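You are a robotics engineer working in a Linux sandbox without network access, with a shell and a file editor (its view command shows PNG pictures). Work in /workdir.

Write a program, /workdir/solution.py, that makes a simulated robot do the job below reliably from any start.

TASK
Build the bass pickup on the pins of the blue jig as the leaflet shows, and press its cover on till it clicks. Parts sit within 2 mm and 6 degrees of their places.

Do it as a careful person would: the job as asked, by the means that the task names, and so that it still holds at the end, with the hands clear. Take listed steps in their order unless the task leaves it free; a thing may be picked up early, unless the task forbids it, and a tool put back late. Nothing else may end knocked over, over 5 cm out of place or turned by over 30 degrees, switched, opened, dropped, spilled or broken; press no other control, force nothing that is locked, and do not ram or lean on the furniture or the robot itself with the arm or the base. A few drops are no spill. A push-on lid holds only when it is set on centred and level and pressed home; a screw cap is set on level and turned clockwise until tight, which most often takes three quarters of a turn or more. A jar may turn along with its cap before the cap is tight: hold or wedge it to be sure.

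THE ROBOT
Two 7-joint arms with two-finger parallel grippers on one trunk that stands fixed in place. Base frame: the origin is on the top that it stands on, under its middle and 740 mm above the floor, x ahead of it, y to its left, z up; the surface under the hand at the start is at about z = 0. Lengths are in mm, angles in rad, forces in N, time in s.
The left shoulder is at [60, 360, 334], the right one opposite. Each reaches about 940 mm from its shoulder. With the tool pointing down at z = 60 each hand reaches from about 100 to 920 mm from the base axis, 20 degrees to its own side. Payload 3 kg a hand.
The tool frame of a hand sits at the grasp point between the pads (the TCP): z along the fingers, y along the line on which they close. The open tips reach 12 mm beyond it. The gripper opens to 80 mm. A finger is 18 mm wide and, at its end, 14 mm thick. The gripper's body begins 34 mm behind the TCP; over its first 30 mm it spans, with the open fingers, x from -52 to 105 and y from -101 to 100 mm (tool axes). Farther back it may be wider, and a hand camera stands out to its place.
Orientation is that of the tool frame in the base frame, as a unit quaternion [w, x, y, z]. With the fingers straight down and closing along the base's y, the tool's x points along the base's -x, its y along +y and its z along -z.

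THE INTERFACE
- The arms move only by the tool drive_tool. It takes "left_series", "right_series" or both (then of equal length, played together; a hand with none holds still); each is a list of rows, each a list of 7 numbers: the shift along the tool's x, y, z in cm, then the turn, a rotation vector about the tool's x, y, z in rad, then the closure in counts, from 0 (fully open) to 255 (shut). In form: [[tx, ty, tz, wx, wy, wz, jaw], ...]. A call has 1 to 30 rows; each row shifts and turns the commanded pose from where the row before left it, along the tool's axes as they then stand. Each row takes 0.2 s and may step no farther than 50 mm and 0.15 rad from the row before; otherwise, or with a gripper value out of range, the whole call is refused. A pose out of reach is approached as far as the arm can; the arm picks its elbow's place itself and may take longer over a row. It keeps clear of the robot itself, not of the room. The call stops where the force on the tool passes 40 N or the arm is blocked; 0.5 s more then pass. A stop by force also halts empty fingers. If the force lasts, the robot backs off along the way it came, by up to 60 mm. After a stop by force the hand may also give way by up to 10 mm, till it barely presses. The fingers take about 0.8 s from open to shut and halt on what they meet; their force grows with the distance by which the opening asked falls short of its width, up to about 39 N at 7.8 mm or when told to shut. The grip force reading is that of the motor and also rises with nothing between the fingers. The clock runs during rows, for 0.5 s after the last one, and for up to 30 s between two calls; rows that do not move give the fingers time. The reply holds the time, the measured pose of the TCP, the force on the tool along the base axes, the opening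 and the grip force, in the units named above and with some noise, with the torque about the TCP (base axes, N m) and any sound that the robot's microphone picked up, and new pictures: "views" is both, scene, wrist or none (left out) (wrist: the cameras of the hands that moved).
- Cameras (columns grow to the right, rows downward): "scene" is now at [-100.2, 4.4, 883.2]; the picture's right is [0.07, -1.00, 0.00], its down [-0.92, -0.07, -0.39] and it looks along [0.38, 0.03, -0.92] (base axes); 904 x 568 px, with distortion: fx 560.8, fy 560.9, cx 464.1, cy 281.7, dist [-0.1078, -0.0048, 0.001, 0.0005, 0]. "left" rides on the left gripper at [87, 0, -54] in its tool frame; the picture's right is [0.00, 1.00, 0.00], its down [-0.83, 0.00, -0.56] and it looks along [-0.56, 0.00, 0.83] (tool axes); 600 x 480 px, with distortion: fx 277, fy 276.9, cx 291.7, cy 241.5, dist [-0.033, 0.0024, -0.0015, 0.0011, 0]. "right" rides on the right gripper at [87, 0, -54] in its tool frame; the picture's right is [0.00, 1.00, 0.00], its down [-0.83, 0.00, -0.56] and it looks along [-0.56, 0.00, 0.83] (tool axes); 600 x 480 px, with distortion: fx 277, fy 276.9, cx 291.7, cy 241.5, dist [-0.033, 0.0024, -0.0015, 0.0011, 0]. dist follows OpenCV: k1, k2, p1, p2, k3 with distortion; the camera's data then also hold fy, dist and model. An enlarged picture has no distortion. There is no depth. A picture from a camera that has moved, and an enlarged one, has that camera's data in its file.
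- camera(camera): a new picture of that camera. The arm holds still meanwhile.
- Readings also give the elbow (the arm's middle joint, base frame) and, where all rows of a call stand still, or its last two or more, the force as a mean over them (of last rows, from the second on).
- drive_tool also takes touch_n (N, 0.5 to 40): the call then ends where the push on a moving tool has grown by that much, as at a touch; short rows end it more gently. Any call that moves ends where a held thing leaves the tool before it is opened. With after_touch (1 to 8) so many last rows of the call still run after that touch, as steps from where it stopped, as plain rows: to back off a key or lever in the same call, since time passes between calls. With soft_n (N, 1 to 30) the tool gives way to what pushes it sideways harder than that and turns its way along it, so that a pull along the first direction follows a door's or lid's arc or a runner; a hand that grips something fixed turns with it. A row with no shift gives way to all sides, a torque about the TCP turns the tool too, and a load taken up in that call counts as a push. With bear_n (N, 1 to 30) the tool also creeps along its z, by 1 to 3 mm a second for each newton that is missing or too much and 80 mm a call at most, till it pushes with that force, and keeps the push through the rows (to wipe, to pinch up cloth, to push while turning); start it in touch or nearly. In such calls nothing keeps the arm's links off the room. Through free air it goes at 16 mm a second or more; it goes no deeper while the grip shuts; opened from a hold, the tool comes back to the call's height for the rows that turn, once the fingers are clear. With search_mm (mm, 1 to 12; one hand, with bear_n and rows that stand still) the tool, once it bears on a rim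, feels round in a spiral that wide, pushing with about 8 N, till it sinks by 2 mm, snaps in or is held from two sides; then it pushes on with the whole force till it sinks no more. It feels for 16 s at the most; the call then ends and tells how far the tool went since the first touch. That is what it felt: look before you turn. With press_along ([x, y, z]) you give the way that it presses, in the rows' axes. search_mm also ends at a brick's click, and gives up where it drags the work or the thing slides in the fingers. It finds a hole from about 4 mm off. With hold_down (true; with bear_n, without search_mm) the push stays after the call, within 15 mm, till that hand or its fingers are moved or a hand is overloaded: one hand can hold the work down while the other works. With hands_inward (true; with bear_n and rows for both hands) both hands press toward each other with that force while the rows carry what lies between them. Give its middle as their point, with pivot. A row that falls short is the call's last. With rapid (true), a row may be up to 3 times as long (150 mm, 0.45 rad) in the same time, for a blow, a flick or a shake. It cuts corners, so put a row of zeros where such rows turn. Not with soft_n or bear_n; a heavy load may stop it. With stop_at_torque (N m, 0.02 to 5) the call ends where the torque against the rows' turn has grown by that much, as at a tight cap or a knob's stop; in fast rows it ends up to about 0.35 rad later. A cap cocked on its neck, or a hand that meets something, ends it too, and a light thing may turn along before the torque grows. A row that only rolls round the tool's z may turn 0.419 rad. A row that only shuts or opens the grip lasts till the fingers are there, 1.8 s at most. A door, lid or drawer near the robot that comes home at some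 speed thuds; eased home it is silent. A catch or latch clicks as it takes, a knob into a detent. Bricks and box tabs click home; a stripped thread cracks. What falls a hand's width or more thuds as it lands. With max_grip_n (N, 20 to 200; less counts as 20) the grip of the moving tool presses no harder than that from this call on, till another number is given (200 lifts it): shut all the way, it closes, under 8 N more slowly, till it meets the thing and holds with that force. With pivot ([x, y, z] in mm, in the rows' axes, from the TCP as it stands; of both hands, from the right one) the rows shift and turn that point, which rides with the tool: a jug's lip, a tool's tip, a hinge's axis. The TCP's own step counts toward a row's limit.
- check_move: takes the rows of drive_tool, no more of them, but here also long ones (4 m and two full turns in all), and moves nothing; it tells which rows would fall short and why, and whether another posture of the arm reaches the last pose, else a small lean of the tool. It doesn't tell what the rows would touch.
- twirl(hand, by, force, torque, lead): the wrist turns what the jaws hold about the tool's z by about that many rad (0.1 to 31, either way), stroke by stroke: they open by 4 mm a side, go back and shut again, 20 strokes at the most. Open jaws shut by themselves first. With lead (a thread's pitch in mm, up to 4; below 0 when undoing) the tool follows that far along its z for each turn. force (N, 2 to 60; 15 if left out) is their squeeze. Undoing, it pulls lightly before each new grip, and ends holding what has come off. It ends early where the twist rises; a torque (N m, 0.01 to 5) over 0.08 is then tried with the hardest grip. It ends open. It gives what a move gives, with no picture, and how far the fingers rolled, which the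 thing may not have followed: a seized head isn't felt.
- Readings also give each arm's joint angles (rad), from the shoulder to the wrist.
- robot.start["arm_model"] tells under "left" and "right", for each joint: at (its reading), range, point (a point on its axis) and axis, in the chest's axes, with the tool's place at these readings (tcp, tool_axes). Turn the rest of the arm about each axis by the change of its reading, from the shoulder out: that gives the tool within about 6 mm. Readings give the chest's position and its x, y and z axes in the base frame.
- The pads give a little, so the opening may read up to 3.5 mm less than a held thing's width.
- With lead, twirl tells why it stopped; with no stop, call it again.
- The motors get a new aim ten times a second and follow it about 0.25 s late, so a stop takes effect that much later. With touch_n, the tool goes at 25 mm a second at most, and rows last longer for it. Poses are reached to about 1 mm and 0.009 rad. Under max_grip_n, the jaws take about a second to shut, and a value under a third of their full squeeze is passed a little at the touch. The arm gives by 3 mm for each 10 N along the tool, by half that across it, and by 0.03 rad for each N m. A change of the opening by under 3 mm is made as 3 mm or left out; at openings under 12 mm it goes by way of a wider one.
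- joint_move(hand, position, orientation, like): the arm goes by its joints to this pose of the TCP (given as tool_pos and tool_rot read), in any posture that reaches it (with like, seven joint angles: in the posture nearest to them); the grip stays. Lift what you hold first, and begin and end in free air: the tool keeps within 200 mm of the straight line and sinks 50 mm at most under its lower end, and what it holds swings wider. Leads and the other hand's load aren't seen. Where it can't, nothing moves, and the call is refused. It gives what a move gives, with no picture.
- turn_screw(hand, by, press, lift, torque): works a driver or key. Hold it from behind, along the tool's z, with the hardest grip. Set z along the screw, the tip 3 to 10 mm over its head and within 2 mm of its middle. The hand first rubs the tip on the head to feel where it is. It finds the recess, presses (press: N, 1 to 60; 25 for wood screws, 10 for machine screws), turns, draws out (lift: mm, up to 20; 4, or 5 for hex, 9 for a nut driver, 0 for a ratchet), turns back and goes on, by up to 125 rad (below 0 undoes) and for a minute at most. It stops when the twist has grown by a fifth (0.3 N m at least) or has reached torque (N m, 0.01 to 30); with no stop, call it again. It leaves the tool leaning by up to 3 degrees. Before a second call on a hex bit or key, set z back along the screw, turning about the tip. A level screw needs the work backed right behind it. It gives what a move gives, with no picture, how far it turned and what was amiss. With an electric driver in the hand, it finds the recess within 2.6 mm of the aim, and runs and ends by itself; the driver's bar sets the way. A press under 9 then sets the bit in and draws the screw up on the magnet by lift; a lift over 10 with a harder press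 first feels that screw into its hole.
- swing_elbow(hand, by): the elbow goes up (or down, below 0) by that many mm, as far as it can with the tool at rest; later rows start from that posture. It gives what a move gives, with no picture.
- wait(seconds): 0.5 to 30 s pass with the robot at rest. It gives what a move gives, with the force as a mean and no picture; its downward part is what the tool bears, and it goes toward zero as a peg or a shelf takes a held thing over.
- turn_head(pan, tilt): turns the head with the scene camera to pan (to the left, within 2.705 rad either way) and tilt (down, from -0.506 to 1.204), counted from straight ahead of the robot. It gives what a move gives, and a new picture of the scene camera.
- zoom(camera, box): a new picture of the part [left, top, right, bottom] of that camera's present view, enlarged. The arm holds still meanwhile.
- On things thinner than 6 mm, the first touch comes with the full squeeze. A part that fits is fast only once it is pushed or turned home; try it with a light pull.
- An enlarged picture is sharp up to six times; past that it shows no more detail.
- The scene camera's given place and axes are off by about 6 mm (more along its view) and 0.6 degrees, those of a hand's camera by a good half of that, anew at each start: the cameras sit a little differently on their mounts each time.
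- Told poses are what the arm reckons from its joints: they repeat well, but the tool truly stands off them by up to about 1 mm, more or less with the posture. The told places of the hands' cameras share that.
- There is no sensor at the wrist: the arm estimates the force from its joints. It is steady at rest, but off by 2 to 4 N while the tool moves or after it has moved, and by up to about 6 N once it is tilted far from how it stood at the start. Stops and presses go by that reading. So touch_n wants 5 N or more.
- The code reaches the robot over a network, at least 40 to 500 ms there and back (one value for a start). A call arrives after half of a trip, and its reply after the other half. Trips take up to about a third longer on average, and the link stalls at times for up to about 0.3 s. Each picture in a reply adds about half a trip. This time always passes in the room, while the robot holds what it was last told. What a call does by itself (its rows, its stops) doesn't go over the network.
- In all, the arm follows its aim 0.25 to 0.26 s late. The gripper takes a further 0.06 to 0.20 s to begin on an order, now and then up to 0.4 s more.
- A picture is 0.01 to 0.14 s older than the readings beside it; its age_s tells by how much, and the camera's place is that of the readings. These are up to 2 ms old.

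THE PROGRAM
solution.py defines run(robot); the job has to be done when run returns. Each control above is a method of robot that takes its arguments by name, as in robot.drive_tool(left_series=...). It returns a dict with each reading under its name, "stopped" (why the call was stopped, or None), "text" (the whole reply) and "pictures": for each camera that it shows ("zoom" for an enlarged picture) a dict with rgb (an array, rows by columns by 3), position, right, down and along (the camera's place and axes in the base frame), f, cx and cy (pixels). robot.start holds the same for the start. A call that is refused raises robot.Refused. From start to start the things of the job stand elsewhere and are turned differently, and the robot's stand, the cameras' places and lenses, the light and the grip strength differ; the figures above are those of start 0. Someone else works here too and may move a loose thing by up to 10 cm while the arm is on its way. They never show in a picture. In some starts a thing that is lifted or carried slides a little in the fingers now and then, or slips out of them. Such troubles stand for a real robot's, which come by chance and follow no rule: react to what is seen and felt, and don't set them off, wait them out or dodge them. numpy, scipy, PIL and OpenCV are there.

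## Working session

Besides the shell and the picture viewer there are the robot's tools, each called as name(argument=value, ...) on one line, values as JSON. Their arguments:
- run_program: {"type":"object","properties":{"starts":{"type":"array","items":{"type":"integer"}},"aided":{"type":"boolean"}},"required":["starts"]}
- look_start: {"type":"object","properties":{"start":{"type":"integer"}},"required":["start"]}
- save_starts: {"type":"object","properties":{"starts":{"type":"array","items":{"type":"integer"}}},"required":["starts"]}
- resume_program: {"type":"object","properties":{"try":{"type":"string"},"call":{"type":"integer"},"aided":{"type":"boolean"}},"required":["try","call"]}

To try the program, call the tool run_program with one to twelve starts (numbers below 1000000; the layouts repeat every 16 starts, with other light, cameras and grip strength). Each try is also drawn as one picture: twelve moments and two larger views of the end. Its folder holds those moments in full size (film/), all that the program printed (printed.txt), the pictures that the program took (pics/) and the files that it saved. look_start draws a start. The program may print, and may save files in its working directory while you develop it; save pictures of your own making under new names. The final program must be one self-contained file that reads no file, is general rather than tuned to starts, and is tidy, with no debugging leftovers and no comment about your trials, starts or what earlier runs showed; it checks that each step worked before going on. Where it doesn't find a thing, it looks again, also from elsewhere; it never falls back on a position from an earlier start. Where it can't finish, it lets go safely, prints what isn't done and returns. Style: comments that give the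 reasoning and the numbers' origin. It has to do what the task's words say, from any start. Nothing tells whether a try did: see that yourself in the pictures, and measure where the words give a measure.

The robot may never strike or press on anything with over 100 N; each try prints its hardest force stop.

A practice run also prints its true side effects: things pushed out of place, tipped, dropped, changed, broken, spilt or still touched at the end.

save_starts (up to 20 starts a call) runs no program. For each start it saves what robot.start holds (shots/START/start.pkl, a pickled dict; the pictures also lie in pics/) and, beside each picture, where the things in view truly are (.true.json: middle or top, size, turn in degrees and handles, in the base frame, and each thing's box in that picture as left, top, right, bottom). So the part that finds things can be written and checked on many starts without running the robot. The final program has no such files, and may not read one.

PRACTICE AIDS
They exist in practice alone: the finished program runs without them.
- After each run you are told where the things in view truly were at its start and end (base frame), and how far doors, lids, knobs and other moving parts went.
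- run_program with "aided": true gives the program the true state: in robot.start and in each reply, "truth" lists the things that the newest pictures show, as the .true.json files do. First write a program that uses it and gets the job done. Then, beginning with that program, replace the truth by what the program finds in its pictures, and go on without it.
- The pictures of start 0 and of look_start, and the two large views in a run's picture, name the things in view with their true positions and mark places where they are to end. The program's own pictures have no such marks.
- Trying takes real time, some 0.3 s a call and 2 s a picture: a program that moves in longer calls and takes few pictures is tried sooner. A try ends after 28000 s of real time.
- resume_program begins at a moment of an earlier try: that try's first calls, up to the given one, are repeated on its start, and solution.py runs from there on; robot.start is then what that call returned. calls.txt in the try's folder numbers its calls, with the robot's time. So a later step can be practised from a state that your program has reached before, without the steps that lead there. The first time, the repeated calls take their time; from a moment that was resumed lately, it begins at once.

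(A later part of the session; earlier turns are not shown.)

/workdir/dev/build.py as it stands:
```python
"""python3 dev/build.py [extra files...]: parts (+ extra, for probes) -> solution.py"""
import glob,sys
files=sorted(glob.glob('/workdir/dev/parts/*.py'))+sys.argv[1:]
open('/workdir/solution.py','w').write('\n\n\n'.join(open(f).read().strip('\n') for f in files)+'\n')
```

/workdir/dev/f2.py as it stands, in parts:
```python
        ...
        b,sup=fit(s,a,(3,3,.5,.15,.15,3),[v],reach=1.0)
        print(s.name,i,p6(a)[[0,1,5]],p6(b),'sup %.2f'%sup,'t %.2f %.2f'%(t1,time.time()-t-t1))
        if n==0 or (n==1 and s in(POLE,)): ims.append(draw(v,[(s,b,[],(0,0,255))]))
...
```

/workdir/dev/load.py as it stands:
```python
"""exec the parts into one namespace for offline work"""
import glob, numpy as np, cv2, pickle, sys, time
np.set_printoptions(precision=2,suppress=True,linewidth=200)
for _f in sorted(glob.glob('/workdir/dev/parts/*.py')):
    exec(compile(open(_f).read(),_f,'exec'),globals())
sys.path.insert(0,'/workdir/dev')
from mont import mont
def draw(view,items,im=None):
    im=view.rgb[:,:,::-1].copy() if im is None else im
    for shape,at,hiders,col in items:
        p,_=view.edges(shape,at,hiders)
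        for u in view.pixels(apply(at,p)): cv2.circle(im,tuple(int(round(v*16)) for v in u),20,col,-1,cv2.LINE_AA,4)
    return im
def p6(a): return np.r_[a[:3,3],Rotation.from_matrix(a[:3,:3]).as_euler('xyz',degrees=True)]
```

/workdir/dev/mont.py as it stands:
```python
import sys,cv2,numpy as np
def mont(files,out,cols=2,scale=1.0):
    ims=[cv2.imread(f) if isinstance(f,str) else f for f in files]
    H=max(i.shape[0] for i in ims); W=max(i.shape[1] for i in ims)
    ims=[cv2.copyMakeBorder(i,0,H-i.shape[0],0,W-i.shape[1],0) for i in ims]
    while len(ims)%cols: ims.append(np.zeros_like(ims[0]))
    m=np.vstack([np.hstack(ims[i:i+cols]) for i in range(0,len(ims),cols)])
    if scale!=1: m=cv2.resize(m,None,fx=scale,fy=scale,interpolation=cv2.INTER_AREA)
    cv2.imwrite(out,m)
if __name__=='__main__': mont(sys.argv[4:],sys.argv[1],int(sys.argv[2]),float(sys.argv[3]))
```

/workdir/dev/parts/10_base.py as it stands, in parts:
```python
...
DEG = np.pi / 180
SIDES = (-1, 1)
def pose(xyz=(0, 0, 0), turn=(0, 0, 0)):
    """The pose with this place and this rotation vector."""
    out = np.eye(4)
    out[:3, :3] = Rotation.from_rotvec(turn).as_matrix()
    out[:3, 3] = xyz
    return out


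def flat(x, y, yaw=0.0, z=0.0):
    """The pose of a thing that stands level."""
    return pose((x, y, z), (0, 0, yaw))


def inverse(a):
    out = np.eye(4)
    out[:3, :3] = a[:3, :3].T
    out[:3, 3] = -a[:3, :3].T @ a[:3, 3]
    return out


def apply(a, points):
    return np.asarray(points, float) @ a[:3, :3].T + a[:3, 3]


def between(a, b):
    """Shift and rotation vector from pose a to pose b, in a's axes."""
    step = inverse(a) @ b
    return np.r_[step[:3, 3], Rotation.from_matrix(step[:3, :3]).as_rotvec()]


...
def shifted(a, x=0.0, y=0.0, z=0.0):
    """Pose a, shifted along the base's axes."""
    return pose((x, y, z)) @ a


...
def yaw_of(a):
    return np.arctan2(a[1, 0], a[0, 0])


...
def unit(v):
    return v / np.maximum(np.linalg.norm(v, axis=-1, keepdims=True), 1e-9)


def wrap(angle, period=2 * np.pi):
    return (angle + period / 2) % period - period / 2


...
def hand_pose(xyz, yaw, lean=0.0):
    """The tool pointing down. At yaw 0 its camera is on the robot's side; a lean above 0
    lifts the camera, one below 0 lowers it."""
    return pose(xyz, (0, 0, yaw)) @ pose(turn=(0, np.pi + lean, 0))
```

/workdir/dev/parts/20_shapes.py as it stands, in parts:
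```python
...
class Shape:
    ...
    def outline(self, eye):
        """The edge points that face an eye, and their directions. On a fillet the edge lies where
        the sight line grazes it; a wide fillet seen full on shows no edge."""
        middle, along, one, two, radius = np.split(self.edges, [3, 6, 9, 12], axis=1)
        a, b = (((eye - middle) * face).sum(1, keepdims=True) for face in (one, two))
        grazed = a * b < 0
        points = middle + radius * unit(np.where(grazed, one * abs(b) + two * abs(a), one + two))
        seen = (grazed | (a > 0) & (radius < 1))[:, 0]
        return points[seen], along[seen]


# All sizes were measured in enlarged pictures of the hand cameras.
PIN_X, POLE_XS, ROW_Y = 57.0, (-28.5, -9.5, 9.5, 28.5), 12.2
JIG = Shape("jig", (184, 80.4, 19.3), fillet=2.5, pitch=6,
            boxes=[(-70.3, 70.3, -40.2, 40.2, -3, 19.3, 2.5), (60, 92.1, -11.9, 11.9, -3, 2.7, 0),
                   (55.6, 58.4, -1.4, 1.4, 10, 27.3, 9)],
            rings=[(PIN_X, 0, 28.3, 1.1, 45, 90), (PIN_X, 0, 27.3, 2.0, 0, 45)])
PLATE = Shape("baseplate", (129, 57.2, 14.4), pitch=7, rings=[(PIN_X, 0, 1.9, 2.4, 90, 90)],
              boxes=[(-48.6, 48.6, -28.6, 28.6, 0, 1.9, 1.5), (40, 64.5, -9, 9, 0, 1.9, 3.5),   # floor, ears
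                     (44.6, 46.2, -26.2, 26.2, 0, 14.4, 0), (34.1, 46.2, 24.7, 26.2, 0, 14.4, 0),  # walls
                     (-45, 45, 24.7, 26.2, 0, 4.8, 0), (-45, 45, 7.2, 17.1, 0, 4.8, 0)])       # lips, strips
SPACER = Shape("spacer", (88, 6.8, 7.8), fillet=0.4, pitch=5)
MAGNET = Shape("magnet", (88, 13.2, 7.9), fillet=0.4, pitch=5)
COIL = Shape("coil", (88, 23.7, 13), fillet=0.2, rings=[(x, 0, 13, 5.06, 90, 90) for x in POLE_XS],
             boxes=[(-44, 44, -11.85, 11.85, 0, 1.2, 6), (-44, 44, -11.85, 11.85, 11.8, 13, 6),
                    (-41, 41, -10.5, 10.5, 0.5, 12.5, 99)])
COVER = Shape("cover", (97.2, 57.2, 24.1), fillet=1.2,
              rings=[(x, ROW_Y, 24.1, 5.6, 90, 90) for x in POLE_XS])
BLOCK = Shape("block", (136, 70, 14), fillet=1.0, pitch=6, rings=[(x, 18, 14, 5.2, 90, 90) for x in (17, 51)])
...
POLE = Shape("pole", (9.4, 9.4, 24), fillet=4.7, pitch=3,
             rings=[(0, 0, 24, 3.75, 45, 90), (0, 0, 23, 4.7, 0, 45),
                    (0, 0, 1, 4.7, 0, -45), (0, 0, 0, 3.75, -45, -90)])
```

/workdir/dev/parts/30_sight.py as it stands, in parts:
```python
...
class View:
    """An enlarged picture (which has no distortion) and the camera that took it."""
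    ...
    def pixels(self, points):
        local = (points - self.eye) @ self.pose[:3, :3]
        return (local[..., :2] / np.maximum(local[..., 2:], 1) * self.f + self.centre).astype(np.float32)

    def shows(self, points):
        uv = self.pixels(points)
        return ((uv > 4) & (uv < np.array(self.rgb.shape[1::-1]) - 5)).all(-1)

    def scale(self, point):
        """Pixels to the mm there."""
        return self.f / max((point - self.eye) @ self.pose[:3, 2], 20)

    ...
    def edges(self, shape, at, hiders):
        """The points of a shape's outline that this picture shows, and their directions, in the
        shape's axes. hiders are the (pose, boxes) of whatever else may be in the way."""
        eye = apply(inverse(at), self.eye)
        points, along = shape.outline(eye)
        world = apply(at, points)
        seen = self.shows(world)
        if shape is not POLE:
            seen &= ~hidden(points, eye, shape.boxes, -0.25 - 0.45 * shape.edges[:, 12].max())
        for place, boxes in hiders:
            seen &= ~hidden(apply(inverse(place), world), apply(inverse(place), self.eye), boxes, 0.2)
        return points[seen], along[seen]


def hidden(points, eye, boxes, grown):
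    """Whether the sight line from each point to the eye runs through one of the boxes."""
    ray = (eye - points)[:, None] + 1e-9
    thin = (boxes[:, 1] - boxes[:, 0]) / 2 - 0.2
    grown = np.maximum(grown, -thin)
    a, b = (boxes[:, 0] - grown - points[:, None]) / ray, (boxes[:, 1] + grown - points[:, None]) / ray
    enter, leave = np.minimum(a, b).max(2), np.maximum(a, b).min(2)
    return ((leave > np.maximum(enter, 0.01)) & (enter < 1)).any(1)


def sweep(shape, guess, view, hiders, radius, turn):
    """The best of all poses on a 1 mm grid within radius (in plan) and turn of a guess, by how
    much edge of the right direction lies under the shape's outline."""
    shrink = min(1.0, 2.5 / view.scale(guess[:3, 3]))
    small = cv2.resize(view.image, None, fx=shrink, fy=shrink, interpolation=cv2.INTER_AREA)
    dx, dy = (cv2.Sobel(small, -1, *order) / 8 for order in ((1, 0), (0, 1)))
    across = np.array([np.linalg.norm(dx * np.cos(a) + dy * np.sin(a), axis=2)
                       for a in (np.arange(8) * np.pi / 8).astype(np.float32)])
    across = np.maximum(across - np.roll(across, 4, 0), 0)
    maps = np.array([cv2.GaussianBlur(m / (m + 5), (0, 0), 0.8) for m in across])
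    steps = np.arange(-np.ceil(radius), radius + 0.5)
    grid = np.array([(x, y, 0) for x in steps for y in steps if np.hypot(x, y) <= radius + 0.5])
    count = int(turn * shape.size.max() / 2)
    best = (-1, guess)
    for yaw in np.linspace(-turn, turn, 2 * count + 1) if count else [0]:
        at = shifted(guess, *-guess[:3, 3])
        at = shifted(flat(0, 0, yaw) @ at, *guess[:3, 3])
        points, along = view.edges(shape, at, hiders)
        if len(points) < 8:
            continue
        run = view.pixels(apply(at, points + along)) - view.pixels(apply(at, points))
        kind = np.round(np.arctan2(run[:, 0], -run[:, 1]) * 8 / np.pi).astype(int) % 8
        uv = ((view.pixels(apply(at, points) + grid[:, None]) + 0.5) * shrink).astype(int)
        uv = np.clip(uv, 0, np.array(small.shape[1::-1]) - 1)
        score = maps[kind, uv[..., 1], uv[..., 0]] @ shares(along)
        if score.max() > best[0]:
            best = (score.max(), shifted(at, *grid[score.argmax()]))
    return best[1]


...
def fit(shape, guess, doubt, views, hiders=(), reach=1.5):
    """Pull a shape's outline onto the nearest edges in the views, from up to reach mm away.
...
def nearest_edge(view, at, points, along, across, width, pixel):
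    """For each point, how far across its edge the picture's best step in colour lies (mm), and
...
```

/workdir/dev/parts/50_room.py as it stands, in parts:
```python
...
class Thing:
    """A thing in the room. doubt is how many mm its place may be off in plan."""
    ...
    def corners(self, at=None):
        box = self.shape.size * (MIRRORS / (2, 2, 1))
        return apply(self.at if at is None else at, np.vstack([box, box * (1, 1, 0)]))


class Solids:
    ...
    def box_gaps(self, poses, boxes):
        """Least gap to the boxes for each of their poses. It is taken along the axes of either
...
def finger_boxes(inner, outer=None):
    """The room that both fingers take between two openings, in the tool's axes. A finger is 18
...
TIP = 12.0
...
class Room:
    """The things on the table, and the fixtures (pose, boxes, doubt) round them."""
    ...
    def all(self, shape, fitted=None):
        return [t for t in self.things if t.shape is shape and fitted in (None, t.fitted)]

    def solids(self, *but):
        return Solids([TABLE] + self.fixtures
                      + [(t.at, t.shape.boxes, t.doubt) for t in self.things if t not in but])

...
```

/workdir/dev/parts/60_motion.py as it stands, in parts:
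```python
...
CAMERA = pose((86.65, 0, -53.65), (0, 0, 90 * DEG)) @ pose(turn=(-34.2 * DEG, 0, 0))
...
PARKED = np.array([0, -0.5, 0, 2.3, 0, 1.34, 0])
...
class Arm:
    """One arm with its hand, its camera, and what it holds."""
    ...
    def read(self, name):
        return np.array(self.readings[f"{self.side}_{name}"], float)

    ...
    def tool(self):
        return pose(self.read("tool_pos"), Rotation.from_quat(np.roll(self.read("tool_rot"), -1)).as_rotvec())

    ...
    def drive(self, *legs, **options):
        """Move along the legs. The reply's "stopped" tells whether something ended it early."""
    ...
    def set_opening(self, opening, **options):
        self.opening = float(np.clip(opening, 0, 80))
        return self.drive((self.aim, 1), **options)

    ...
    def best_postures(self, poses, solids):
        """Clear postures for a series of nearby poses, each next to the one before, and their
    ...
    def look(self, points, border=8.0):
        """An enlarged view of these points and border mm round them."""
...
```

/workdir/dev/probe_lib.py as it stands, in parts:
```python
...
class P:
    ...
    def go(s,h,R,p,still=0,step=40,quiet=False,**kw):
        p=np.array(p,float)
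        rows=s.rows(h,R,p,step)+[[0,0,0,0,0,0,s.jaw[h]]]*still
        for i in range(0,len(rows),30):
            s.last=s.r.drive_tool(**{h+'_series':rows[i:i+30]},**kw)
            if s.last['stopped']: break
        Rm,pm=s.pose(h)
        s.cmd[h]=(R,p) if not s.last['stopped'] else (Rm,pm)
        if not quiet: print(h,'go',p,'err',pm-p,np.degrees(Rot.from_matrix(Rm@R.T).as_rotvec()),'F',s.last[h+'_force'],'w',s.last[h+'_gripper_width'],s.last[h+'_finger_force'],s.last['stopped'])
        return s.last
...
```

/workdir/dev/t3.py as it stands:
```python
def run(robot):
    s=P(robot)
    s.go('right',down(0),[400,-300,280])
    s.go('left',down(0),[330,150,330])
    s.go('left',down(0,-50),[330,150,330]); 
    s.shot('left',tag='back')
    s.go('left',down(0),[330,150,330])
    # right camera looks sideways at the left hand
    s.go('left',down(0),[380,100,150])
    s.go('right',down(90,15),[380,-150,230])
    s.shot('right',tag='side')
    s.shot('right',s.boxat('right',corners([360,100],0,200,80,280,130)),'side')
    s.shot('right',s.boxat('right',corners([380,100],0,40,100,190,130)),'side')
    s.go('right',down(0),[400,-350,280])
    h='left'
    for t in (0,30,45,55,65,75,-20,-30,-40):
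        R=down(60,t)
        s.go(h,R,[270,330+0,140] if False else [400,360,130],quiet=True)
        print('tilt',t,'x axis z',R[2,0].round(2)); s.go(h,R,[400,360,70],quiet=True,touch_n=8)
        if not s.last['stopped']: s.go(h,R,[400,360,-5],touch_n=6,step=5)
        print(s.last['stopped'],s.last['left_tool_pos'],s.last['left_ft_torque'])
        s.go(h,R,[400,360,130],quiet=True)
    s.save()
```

```bash
cd /workdir && python3 - <<'EOF'
p='dev/parts/30_sight.py'; s=open(p).read()
s=s.replace('''        eye = apply(inverse(at), self.eye)
        points, along = shape.outline(eye)
        world = apply(at, points)
        seen = self.shows(world)
        if shape is not POLE:
            seen &= ~hidden(points, eye, shape.boxes, -0.25 - 0.45 * shape.edges[:, 12].max())
''','''        points, along = shape.outline(apply(inverse(at), self.eye))
        world = apply(at, points)
        seen = self.shows(world)
''')
i=s.index('def hidden('); j=s.index('def sweep(')
hid=s[i:j]; s=s[:i]+s[j:]
open(p,'w').write(s)
p='dev/parts/20_shapes.py'; s=open(p).read()
s=s.replace('''        seen = (grazed | (a > 0) & (radius < 1))[:, 0]
        return points[seen], along[seen]

''','''        seen = (grazed | (a > 0) & (radius < 1))[:, 0]
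        if len(self.boxes) > 1:
            seen &= ~hidden(points, eye, self.boxes, -0.25 - 0.45 * radius.max())
        return points[seen], along[seen]


'''+hid[:-1])
open(p,'w').write(s)
EOF
cat > dev/f5.py <<'EOF'
exec(open('/workdir/dev/load.py').read())
L=pickle.load(open('runs/010_start0/log.pkl','rb'))
CAMR=CAMERA[:3,:3]
EX={'left':np.array([-1.15,-2.29,-0.85,.30,.54,.13]),'right':np.array([-.46,-2.34,-3.43,.6,.6,.05])}
def mount(h): return pose(CAMR.T@EX[h][:3],CAMR.T@EX[h][3:]/100)
# line: a, b, free direction
LN=[((9,8,-8),(9,8,6),(0,1,0)),((8,6.7,-9),(-8,6.7,-9),(0,1,0)),((-9,1,-9),(-9,6,-9),(1,0,0)),((9,1.5,9.5),(9,11,9.5),(0,0,1)),((9,13,-8),(9,13,6),(0,1,0)),((9,1.5,-9),(9,6,-9),(0,0,1)),((9,9,-9),(9,12,-9),(0,0,1))]
ims=[]
for li,l in enumerate(L):
    v=View(l['view'],CAMERA@mount(l['side'])); im=v.rgb[:,:,::-1].copy(); row=[]
    for s in(-1,1):
        r=[]
        for a,b,d in LN:
            P=np.linspace(a,b,10).astype(float); P[:,1]=s*(P[:,1]+l['w']/2); d=np.array(d)*(1,s,1)
            if not v.shows(P).all(): continue
            t=np.tile(unit(P[-1]-P[0]),(10,1)); m=unit(np.cross(t,P-v.eye))
            off,w=nearest_edge(v,np.eye(4),P,t,m,.7,1/v.scale(P[0]))
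            o=off/(m@d); r.append('%5.2f/%5.2f'%(np.median(o[:5]),np.median(o[5:])))
            for u,u2 in zip(v.pixels(P),v.pixels(P+m*off[:,None])): cv2.circle(im,tuple(int(x) for x in u),2,(0,0,255),-1); cv2.circle(im,tuple(int(x) for x in u2),1,(0,255,255),-1)
        if r: print(l['side'][0],l['w'],s,'  '.join(r))
    ims.append(im)
mont([ims[i] for i in(0,1,4,5,6,9)],'pics/a.png',3,1)
EOF
python3 dev/f5.py
```

```text
l 80.2 -1  1.26/ 1.25  -1.68/-1.65   0.12/-1.44  -0.24/-0.01   1.09/ 1.03   0.29/-0.07  -0.11/-0.52
l 80.2 1  0.99/ 1.03  -2.00/-1.97  -1.41/ 0.19  -0.34/-0.18   0.97/ 0.92   0.06/ 0.10   0.18/-0.85
l 80.2 -1  1.27/ 1.28  -1.68/-1.65   0.66/-0.90  -0.27/-0.01   1.16/ 1.14  -0.39/ 0.17  -0.22/-0.48
l 80.2 1  0.96/ 0.95  -2.13/-2.14   0.14/-0.11  -0.42/-0.44   0.98/ 0.93   0.41/-0.24   0.04/-0.89
l 39.9 -1  1.37/ 1.39  -0.28/ 0.00   0.08/ 0.05  -0.16/-0.15   1.25/ 1.19   0.13/-0.77  -0.25/-0.40
l 39.9 1  1.27/ 1.36  -0.56/-0.19   0.19/ 0.17  -0.38/-0.21   1.29/ 0.98   0.31/ 0.01   0.30/-0.56
l 0.0 -1  0.22/ 0.25  -0.14/ 0.36  -1.25/-1.20  -0.13/-0.07  -0.10/ 0.12   0.14/-0.48  -0.52/ 0.12
l 0.0 1  0.27/ 0.30  -0.35/-0.12  -1.19/-1.12  -0.26/-0.04   0.28/ 0.26   0.13/ 0.28  -0.15/ 0.11
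r 80.2 -1  1.08/ 1.11  -1.76/-1.70  -0.33/-0.59   0.04/ 0.19   1.05/ 1.02   0.05/ 0.05   0.07/-0.43
r 80.2 1  1.27/ 1.26  -1.91/-1.94  -1.11/ 0.23   0.04/ 0.02   1.08/ 1.04  -0.08/-0.27  -0.09/-0.44
r 80.2 -1  1.14/ 1.14  -1.78/-0.06  -0.36/-0.22   0.07/ 0.13   1.18/ 1.11   0.25/ 0.10   0.12/ 0.03
r 80.2 1  1.16/ 1.17  -2.03/-0.27  -1.46/ 0.25  -0.02/-0.01   1.08/ 1.05  -0.52/ 0.42   0.17/-0.96
r 39.9 -1  1.28/ 1.33  -0.30/-0.30  -0.35/ 0.01  -0.05/ 0.11   1.18/ 1.24   0.36/ 0.15  -0.13/-0.24
r 39.9 1  1.41/ 1.42  -0.57/-0.02   0.15/ 0.37   0.01/ 0.03   1.30/ 1.22   0.36/ 0.06  -0.06/-0.95
r 0.0 -1  0.20/ 0.23  -0.12/ 0.32   0.45/ 0.91  -0.00/ 0.16  -0.03/-0.04  -0.04/-0.23   0.03/-0.01
r 0.0 1  0.31/ 0.33  -0.38/-0.10  -0.48/ 0.01   0.10/ 0.07   0.21/ 0.19   0.01/-0.08  -0.52/-0.14
```

View /workdir/pics/a.png

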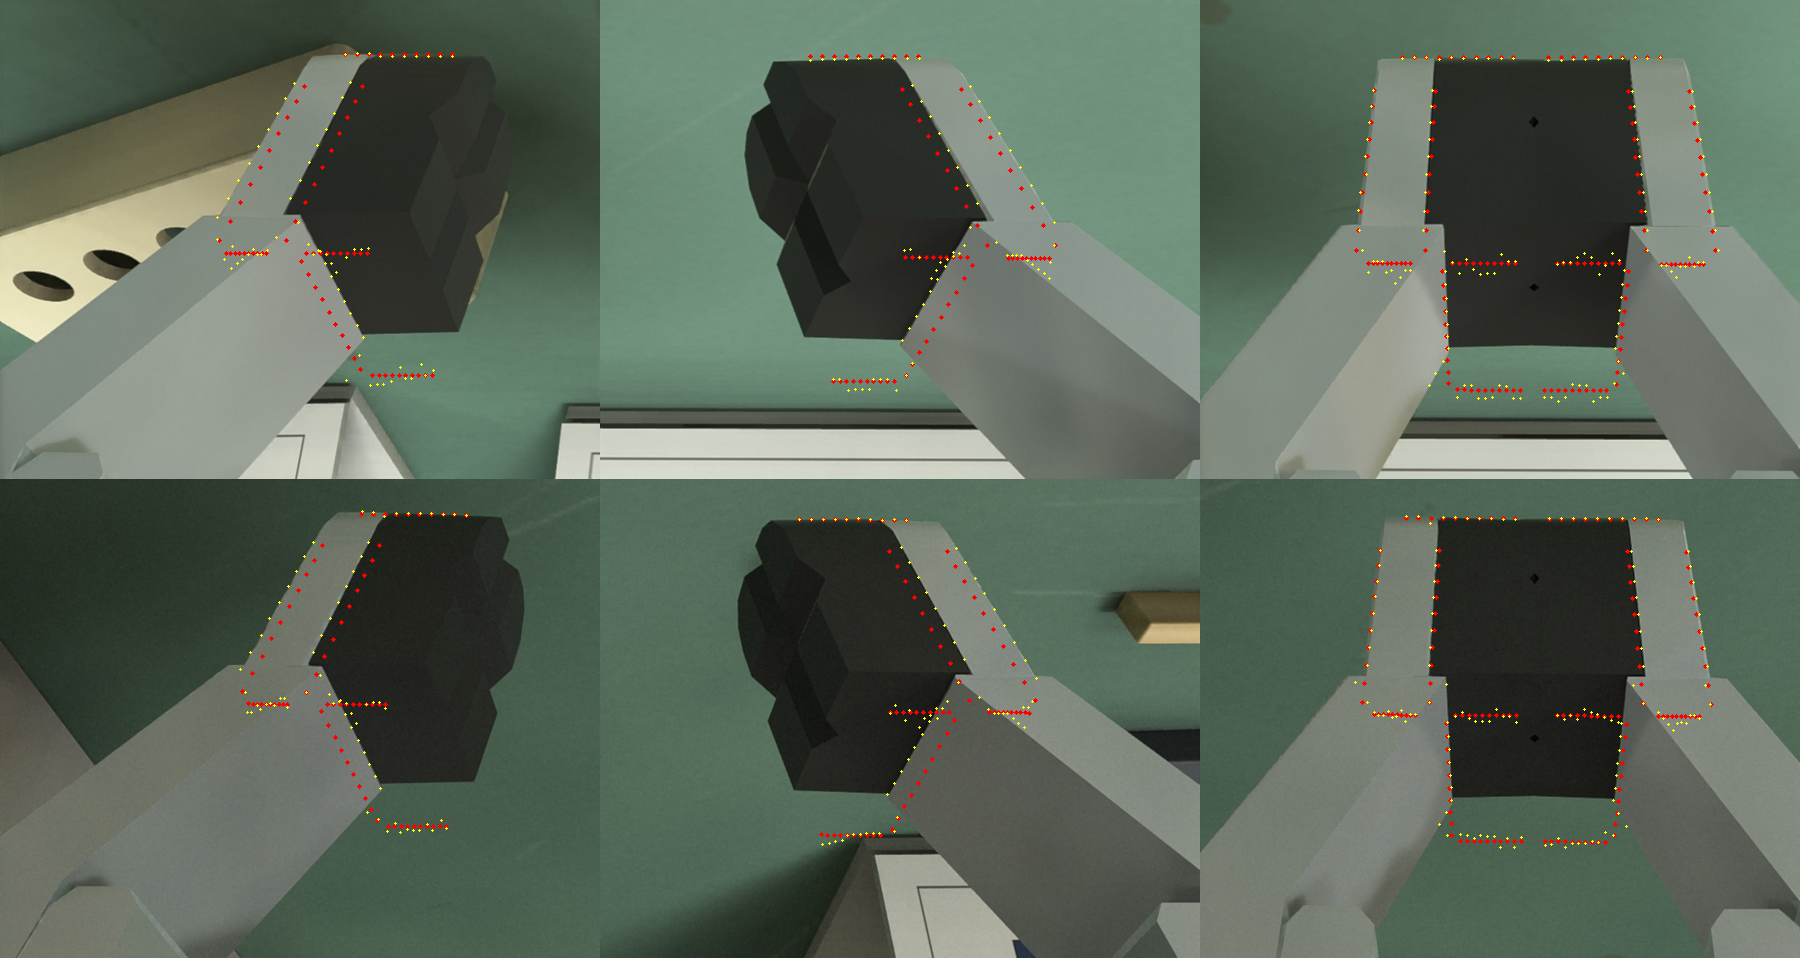

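```bash
cd /workdir && sed -i 's/^LN=.*/LN=[((8.7,9.3,-4.5),(8.7,9.3,6),(0,1,0)),((8,7.9,-5.3),(-8,7.9,-5.3),(0,1,0)),((-8.7,2,-5.3),(-8.7,7.3,-5.3),(1,0,0)),((8.7,3,9.5),(8.7,12,9.5),(0,0,1)),((8.7,14.3,-4),(8.7,14.3,6),(0,1,0)),((8.7,2.5,-5.3),(8.7,7,-5.3),(0,0,1)),((8.7,10,-5.3),(8.7,13.5,-5.3),(0,0,1))]/' dev/f5.py && python3 dev/f5.py
```

```text
l 80.2 -1  0.15/ 0.14   0.63/ 0.66  -0.48/-0.65   0.03/ 0.24   0.01/-0.07  -0.13/-0.15  -0.59/-0.52
l 80.2 1 -0.10/-0.05   0.68/ 0.67  -0.63/-0.79  -0.03/ 0.07  -0.11/-0.15  -0.28/-0.30  -0.63/-0.62
l 80.2 -1  0.17/ 0.18   0.63/ 0.65  -0.29/-0.53   0.02/ 0.16   0.07/ 0.05  -0.20/-0.17  -0.59/-0.57
l 80.2 1 -0.13/-0.14   0.56/ 0.52  -0.48/-0.66  -0.12/-0.17  -0.07/-0.11  -0.22/-0.21  -0.42/-0.41
l 39.9 -1  0.19/ 0.20   0.46/ 0.49  -0.47/-0.59   0.07/ 0.27   0.08/ 0.02  -0.26/-0.35  -0.57/-0.55
l 39.9 1  0.14/ 0.16   0.57/ 0.53  -0.52/-0.65  -0.03/ 0.04   0.16/ 0.14  -0.19/-0.20  -0.52/ 0.41
l 0.0 -1 -1.06/-1.03  -1.04/-0.99  -0.63/-0.78   0.16/ 0.16  -1.12/-1.14  -0.26/-0.42  -0.62/-0.46
l 0.0 1 -0.69/-0.95  -0.81/-0.85  -0.63/-0.79   0.04/ 0.22  -0.97/-0.98  -0.20/-0.27  -0.46/-0.58
r 80.2 -1 -0.03/-0.00   0.36/ 0.34   0.03/-0.12   0.36/ 0.56  -0.05/-0.07   0.03/ 0.04  -0.14/-0.33
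r 80.2 1  0.19/ 0.17   0.57/ 0.53  -0.19/-0.34   0.33/ 0.28   0.01/-0.05  -0.06/-0.09  -0.51/-0.45
r 80.2 -1  0.03/ 0.04   0.35/ 0.32   0.08/ 0.02   0.34/ 0.65   0.08/ 0.02   0.02/ 0.32  -0.14/-0.02
r 80.2 1  0.09/ 0.09   0.45/ 0.39  -0.02/-0.24   0.22/ 0.15   0.01/-0.02  -0.02/-0.04  -0.46/-0.39
r 39.9 -1  0.12/ 0.14   0.36/ 0.35   0.02/-0.10   0.28/ 0.53   0.06/ 0.06   0.15/-0.30  -0.16/-0.33
r 39.9 1  0.25/ 0.25   0.44/ 0.41  -0.04/-0.27   0.26/ 0.21   0.13/ 0.07  -0.02/-0.05  -0.47/-0.45
r 0.0 -1 -1.06/-1.06  -0.97/-0.99  -0.11/-0.27   0.32/-0.18  -1.06/-1.05  -0.00/ 0.00  -0.39/-0.27
r 0.0 1 -0.95/-0.92  -0.92/-0.92  -0.16/-0.30   0.39/ 0.30  -1.03/-1.06  -0.02/-0.04  -0.44/-0.37
```

View /workdir/pics/a.png

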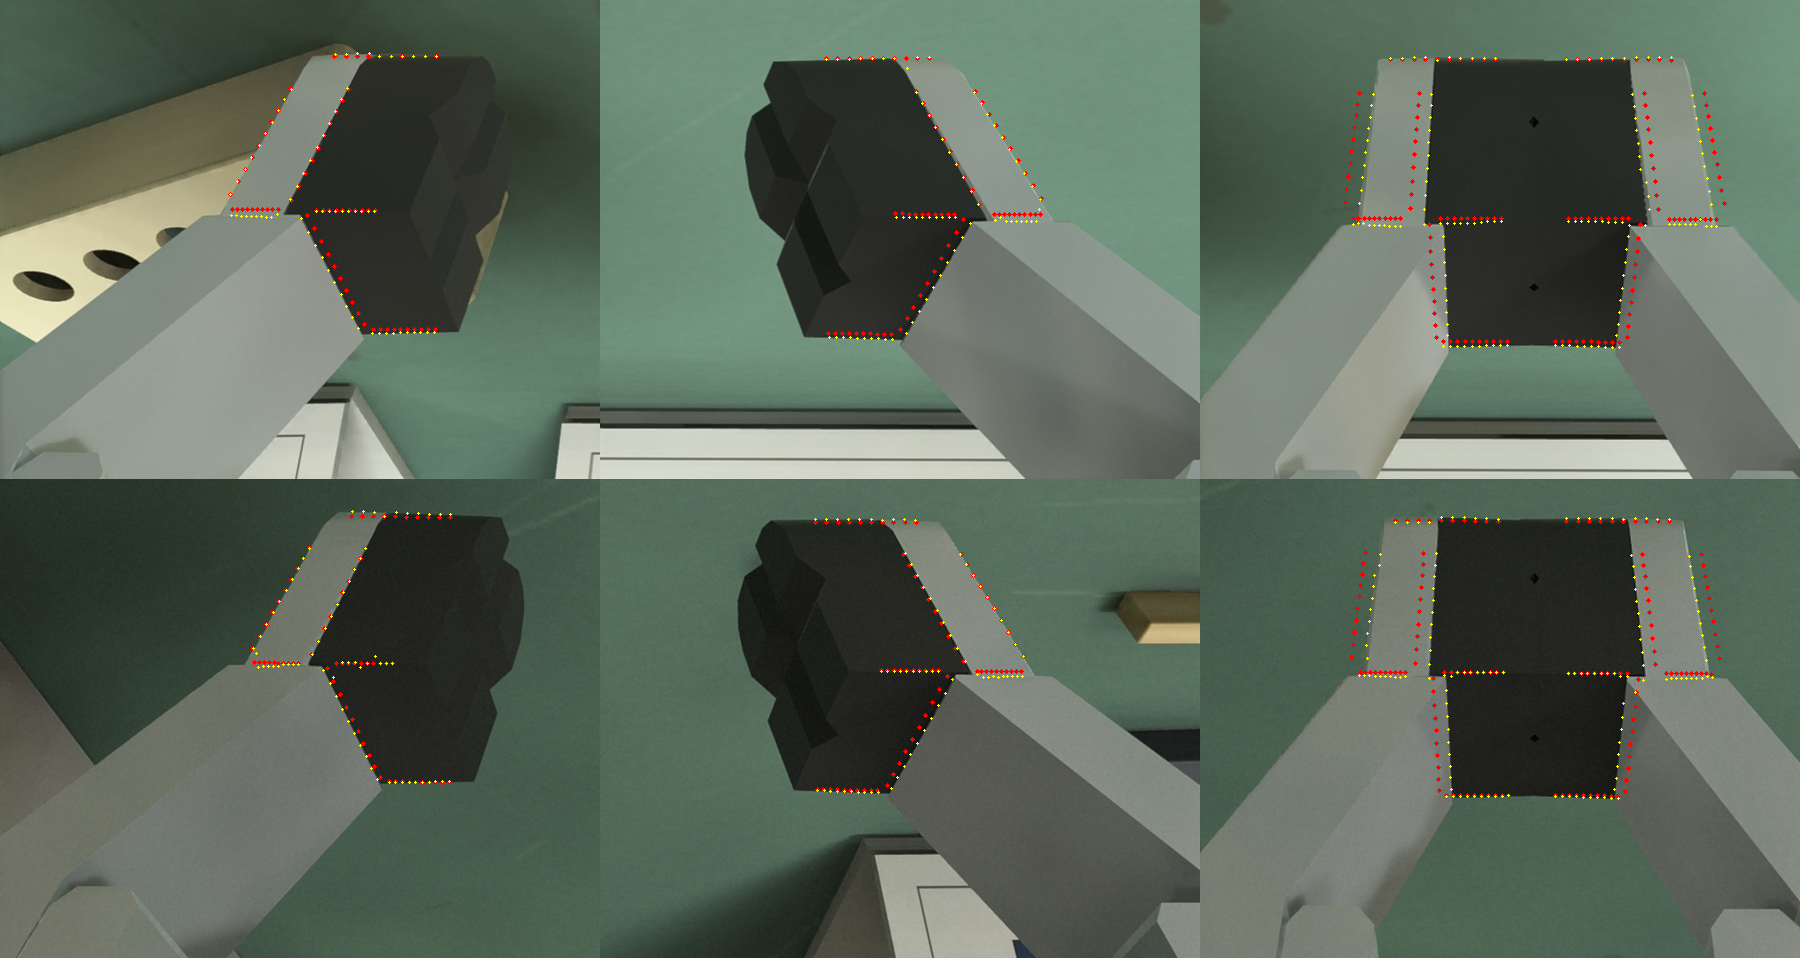

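```bash
cd /workdir && cat >> dev/parts/20_shapes.py <<'EOF'


class OpenFingers:
    """The sharp edges of the open fingers that their own camera sees, in the tool's axes."""
    size = np.array([18, 108, 15])
    lines = np.array([[(8.7, 49.45, -4.5), (8.7, 49.45, 6)], [(8.7, 54.4, -4), (8.7, 54.4, 6)],
                      [(8, 48.5, -5.4), (-8, 48.5, -5.4)], [(-8.85, 42, -5.4), (-8.95, 47.4, -5.4)],
                      [(8.7, 43, 9.65), (8.7, 52, 9.75)], [(8.7, 50, -5.75), (8.7, 53.6, -5.75)]])

    def outline(self, _):
        a, b = np.vstack([self.lines, self.lines * (1, -1, 1)]).swapaxes(0, 1)
        return np.vstack(np.linspace(a, b, 10)), np.tile(unit(b - a), (10, 1))
EOF
cat > dev/f6.py <<'EOF'
exec(open('/workdir/dev/load.py').read())
L=pickle.load(open('runs/010_start0/log.pkl','rb'))
CAMR=CAMERA[:3,:3]
F=OpenFingers()
for idx in([2],[0,1],[7],[5,6]):
    vs=[View(L[i]['view'],CAMERA) for i in idx]; w=View(L[2 if idx[0]<5 else 7]['view'],CAMERA)
    t=time.time()
    res=[fit(F,sweep(F,pose((0,0,dz)),w,[],10,0),(4,4,4,.35,.35,.35),[w],reach=1.0) for dz in(-5,-2.5,0,2.5,5)]
    print([round(s,2) for _,s in res],time.time()-t)
    D=max(res,key=lambda r:r[1])[0]
    D,s=fit(F,pose(D[:3,3]),(4,4,4,.35,.35,.35),vs,reach=.6)
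    c=inverse(D)@CAMERA
    print(L[idx[0]]['side'],s,c[:3,3]-CAMERA[:3,3],100*Rotation.from_matrix(c[:3,:3]@CAMR.T).as_rotvec())
print({'left':np.array([-1.15,-2.29,-0.85,.30,.54,.13]),'right':np.array([-.46,-2.34,-3.43,.6,.6,.05])})
EOF
python3 dev/f6.py
```

```text
[np.float64(0.38), np.float64(0.56), np.float64(0.85), np.float64(0.59), np.float64(0.45)] 0.3922090530395508
left 0.854746084733099 [-0.86 -2.39 -0.47] [ 0.3   0.14 -0.06]
[np.float64(0.38), np.float64(0.56), np.float64(0.85), np.float64(0.59), np.float64(0.45)] 0.4129636287689209
left 0.8576070728804818 [-1.03 -2.27 -0.7 ] [0.36 0.45 0.06]
[np.float64(0.24), np.float64(0.51), np.float64(0.51), np.float64(0.87), np.float64(0.63)] 0.4025695323944092
right 0.8696259072206162 [-0.18 -2.85 -3.17] [ 0.49  0.1  -0.34]
[np.float64(0.24), np.float64(0.51), np.float64(0.51), np.float64(0.87), np.float64(0.63)] 0.3906850814819336
right 0.8743729183611209 [-0.33 -2.76 -3.37] [ 0.54  0.37 -0.23]
{'left': array([-1.15, -2.29, -0.85,  0.3 ,  0.54,  0.13]), 'right': array([-0.46, -2.34, -3.43,  0.6 ,  0.6 ,  0.05])}
```

```bash
cd /workdir && cat > dev/p2.py <<'EOF'
import pickle, time
np.set_printoptions(precision=2,suppress=True,linewidth=200)
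NAMES={'brass baseplate':PLATE,'ceramic bar magnet':MAGNET,'maple spacer':SPACER,'wound coil':COIL,'steel pole piece':POLE,'cream pickup cover':COVER,'pole block':BLOCK}
LOG=[]
def p6(a): return np.r_[a[:3,3],Rotation.from_matrix(a[:3,:3]).as_euler('xyz',degrees=True)]
def d6(a,b):
    d=between(a,b); d[3:]/=DEG; return d
def keep(tag,view,items):
    im=view.rgb[:,:,::-1].copy()
    for shape,at,hid in items:
        p,_=view.edges(shape,at,hid)
        for u in view.pixels(apply(at,p)): cv2.circle(im,tuple(int(round(v*16)) for v in u),16,(0,0,255),-1,cv2.LINE_AA,4)
    cv2.putText(im,'%d %s'%(len(LOG),tag),(5,20),0,.6,(0,255,255),2)
    cv2.imwrite('v%03d.jpg'%len(LOG),im)
    LOG.append(dict(tag=tag,pic=dict(rgb=view.rgb,f=view.f,cx=view.centre[0],cy=view.centre[1]),pose=view.pose,tool=view.tool,items=[(s.name,a,h) for s,a,h in items]))
def calibrate(a):
    F=OpenFingers(); pts=F.outline(0)[0]
    vs=[a.look(apply(a.tool,pts[pts[:,1]*s>0]),9) for s in SIDES]
    vs=[View(dict(rgb=v.rgb,f=v.f,cx=v.centre[0],cy=v.centre[1]),CAMERA) for v in vs]
    res=[]
    for dz in(-5,-2.5,0,2.5,5):
        g=np.mean([sweep(F,pose((0,0,dz)),v,[],10,0) for v in vs],0)
        res.append(fit(F,g,(4,4,4,.35,.35,.35),vs,reach=1.2))
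    D,s=max(res,key=lambda r:r[1])
    a.mount=inverse(CAMERA)@inverse(D)@CAMERA
    c=CAMERA@a.mount; print('cal',a.side,[round(r[1],2) for r in res],c[:3,3]-CAMERA[:3,3],100*Rotation.from_matrix(c[:3,:3]@CAMERA[:3,:3].T).as_rotvec())
def hiders(a,view,*but):
    return a.room.hiders(*but)+[(view.tool,finger_boxes(a.width))]
def run(robot):
    try: job(robot)
    finally: pickle.dump(LOG,open('log.pkl','wb'))
def job(robot):
    room=Room(); rd=dict(robot.start)
    arms={s:Arm(robot,s,room,rd) for s in('left','right')}
    arms['left'].other,arms['right'].other=arms['right'],arms['left']
    room.fixtures.append((flat(623,-24,2*DEG)@pose((-96.5,0,0),(0,20*DEG,0)),np.array([[(0,-210,0),(150,700,282.)]]),0))
    for a in arms.values():
        a.drive((shifted(a.aim,z=60),40)); a.travel(PARKED); calibrate(a)
    truth=robot.camera(camera='scene')['truth']
    for t in truth:
        if t['name'] in NAMES and t['name']!='pole block': room.things.append(Thing(NAMES[t['name']],flat(*t['centre'][:2],t['yaw']*DEG),2))
    room.things.append(Thing(BLOCK,flat(249,-167,-92*DEG),2))
    jig=Thing(JIG,flat(341,-7,-90*DEG),1); jig.fitted=True; room.things.append(jig)
    slab=(np.eye(4),np.array([[(-900,-900,0),(900,900,15.)]]),0)
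    def travel(a,q):
        if abs(a.other.joints-PARKED).max()>.05: travel(a.other,PARKED) if q is not PARKED else None
        room.fixtures.append(slab)
        try: a.travel(q)
        finally: room.fixtures.pop()
    def turned(shape): return np.arange(0,360,30)*DEG if shape is POLE else (0,np.pi)
    def do(shape,seatfn,ref,tips,offsets,entry,opening=6):
        best=None
        for th in room.all(shape,False):
            for a,yaw,off in itertools.product(arms.values(),turned(shape),offsets):
                g=hand_pose((off,0,tips+TIP),yaw); T=th.at@g
                sol=room.solids(th); w=shape.size[1]
                gap=sol.box_gaps([T,shifted(T,z=20)],finger_boxes(w,w+6)).min()
                if gap<2: continue
                r=a.best_postures([T,shifted(T,z=40)],sol)
                if not r: continue
                for flip in(0,np.pi):
                    fl=flip if shape is not POLE else flip-yaw
                    P=seatfn()@flat(0,0,fl)@g
                    r2=a.best_postures([shifted(P,z=8),shifted(P,z=entry+20)],sol)
                    if not r2: continue
                    c=r[1]+1.5*r2[1]+.1*max(0,8-gap)+.1*abs(r[0][1]-r2[0][1]).max()+(.3 if abs(a.joints-PARKED).max()<.05 else 0)+off*1e-3*np.cos(yaw)
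                    if best is None or c<best[0]: best=(c,th,a,g,fl,r[0],r2[0])
            if best and best[0]<1.2: break
        if not best: print('NO GRASP',shape.name); return None
        c,th,a,g,fl,qa,qb=best; w=shape.size[1]
        print('==',shape.name,th.at[:2,3],a.side,'cost %.2f'%c,qa[0],qb[0],'t',rd['time'])
        a.opening=min(80,w+24); travel(a,qa[1]); a.set_opening(a.opening)
        v=a.look(th.corners(),10); hid=hiders(a,v,th)
        at,s=fit(shape,sweep(shape,th.at,v,hid,8,0 if shape is POLE else 5*DEG),(4,4,.5,.15,.15,.01 if shape is POLE else 4),[v],hid,1.0)
        keep('pick '+shape.name,v,[(shape,at,hid)]); print(' seen',p6(at),'sup %.2f'%s)
        if s<.5:
            tr=[t for t in robot.camera(camera='scene')['truth'] if NAMES.get(t['name']) is shape]; print(tr)
            t=min(tr,key=lambda t:np.hypot(*(t['centre'][:2]-th.at[:2,3]))); th.at=flat(*t['centre'][:2],t['yaw']*DEG); return do(shape,seatfn,ref,tips,offsets,entry,opening)
        th.at=flat(at[0,3],at[1,3],yaw_of(at),at[2,3]); T=th.at@g
        a.opening=w+7; a.drive((shifted(T,z=shape.size[2]-tips+4),12),(T,3),touch_n=8)
        print(' at grasp',d6(T,a.tool),a.read('force'),rd['stopped'])
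        a.set_opening(0); print(' grip',a.width,a.read('finger_force'),a.read('force'),d6(T,a.tool))
        hold=inverse(a.tool)@th.at; a.held,a.hold=th,hold
        a.drive((shifted(T,z=5),3),(shifted(T,z=40),12)); print(' lifted',a.width,rd['stopped'])
        travel(a,qb[1])
        P=seatfn()@flat(0,0,fl)@g; a.drive((shifted(P,z=entry+4),8))
        v=a.look(np.vstack([th.corners(),ref.corners()]),5)
        hid=hiders(a,v,th); g0=v.tool@a.hold
        at,s=fit(shape,g0,(1.5,1,.6,1,.25,1) if shape is not POLE else (1.5,1.5,.6,1,1,.01),[v],hid,1.2); a.hold=inverse(v.tool)@at; th.at=at
        print(' in hand moved',d6(g0,at),'sup %.2f'%s,'hold',p6(a.hold))
        hid2=hiders(a,v,ref)
        rat,s2=fit(ref.shape,sweep(ref.shape,ref.at,v,hid2,3,1*DEG),(3,3,.7,.2,.2,2),[v],hid2,.8)
        print(' target moved',d6(ref.at,rat),'sup %.2f'%s2,p6(rat))
        keep('hover '+shape.name,v,[(shape,at,hid),(ref.shape,rat,hid2)])
        D=rat@inverse(ref.at)
        for t in room.things:
            if t.fitted: t.at=D@t.at
        seat=seatfn()@flat(0,0,fl)
        if shape is POLE: seat=seat@flat(0,0,wrap(yaw_of(th.at)-yaw_of(seat)))
        P=seat@inverse(a.hold)
        sol=room.solids(th); hs=np.arange(0,12,.25)
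        for t in room.things:
            if t.fitted: t.doubt=.3
        gp=room.solids(th).box_gaps([shifted(P,z=h) for h in hs],finger_boxes(w,w+opening)); low=hs[np.argmax(gp>.7)]
        print(' release height',low)
        for h,pace in((entry+1,3),(max(low,entry-3),1),(max(low,3.8),2),(low,1)):
            if h>a.aim[2,3]-P[2,3]-.1: continue
            a.drive((shifted(P,z=h),pace),touch_n=10); print('  h',h,d6(seat,a.tool@a.hold),a.read('force'),a.read('ft_torque'),rd['stopped'],[l for l in rd['text'].split('\n') if 'sound' in l or 'click' in l])
            if rd['stopped']: break
        if shape is COVER:
            r=a.drive((a.aim,1),(a.aim,1),(a.aim,1),(a.aim,1),(a.aim,1),(a.aim,1),bear_n=25); print(r['text'])
        a.held=None; a.set_opening(w+opening); print(' opened',a.width,a.read('force'))
        a.drive((shifted(a.aim,z=8),4),(shifted(P,z=entry+22),12))
        th.at=seat; v=a.look(np.vstack([th.corners(),ref.corners()]),5); hid=hiders(a,v,th); hid2=hiders(a,v,ref)
        rat,s2=fit(ref.shape,ref.at,(1,1,.7,.2,.2,1),[v],hid2,.8); seat=rat@inverse(ref.at)@seat
        at,s=fit(shape,seat,(1,1,1.5,3,2,.01 if shape is POLE else 1),[v],hid,1.2)
        print(' seated',d6(seat,at),'sup %.2f'%s,'ref',d6(ref.at,rat),'%.2f'%s2)
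        keep('seated '+shape.name,v,[(shape,at,hid),(ref.shape,rat,hid2)])
        th.at=ref.at@inverse(rat)@at; th.fitted=True
        return th
    plate=do(PLATE,lambda:jig.at@pose((0,0,19.3)),jig,4,(-38,38),9)
    for s in SIDES: do(SPACER,lambda:plate.at@pose((0,s*20.95,1.9)),plate,3.6,(0,),12.5,5)
    # the magnet of this start lies too near the leaflet: drag it out from the top first
    m=room.all(MAGNET)[0]; a=arms['right']
    T=hand_pose((m.at[0,3]-2,m.at[1,3],8+15),0,-20*DEG)
    r=a.best_postures([T,shifted(T,z=35)],room.solids(m)); print('drag',r)
    a.opening=0; travel(a,r[0][1]); a.set_opening(0)
    a.drive((shifted(T,z=3),10)); a.drive((shifted(T,z=-3),.7),touch_n=5); print(' touch',a.tool[:3,3],a.read('force'),rd['stopped'])
    a.drive((shifted(a.aim,x=-12,y=-20),4),(shifted(a.aim,x=-110,y=-25),6)); print(' dragged',a.tool[:3,3],a.read('force'),rd['stopped'])
    a.drive((shifted(a.aim,z=40),10)); travel(a,PARKED)
    t=[t for t in robot.camera(camera='scene')['truth'] if NAMES.get(t['name']) is MAGNET][0]; print(t); m.at=flat(*t['centre'][:2],t['yaw']*DEG)
    do(MAGNET,lambda:plate.at@pose((0,0,1.9)),plate,5.2,(0,),12.5,4)
    coils=[do(COIL,lambda:plate.at@pose((0,s*12.3,9.8)),plate,tips,(0,),e,5) for s,tips,e in((-1,6,4.6),(1,10,13))]
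    for c in coils:
        for x in POLE_XS: do(POLE,lambda:c.at@pose((x,0,-5)),c,17,(0,),18,4)
    do(COVER,lambda:plate.at@pose((0,0,1.9)),plate,8,(0,),27)
    for a in arms.values(): travel(a,PARKED)
EOF
python3 dev/build.py dev/p2.py && python3 -c "import solution"
```

```text
(no output)
```

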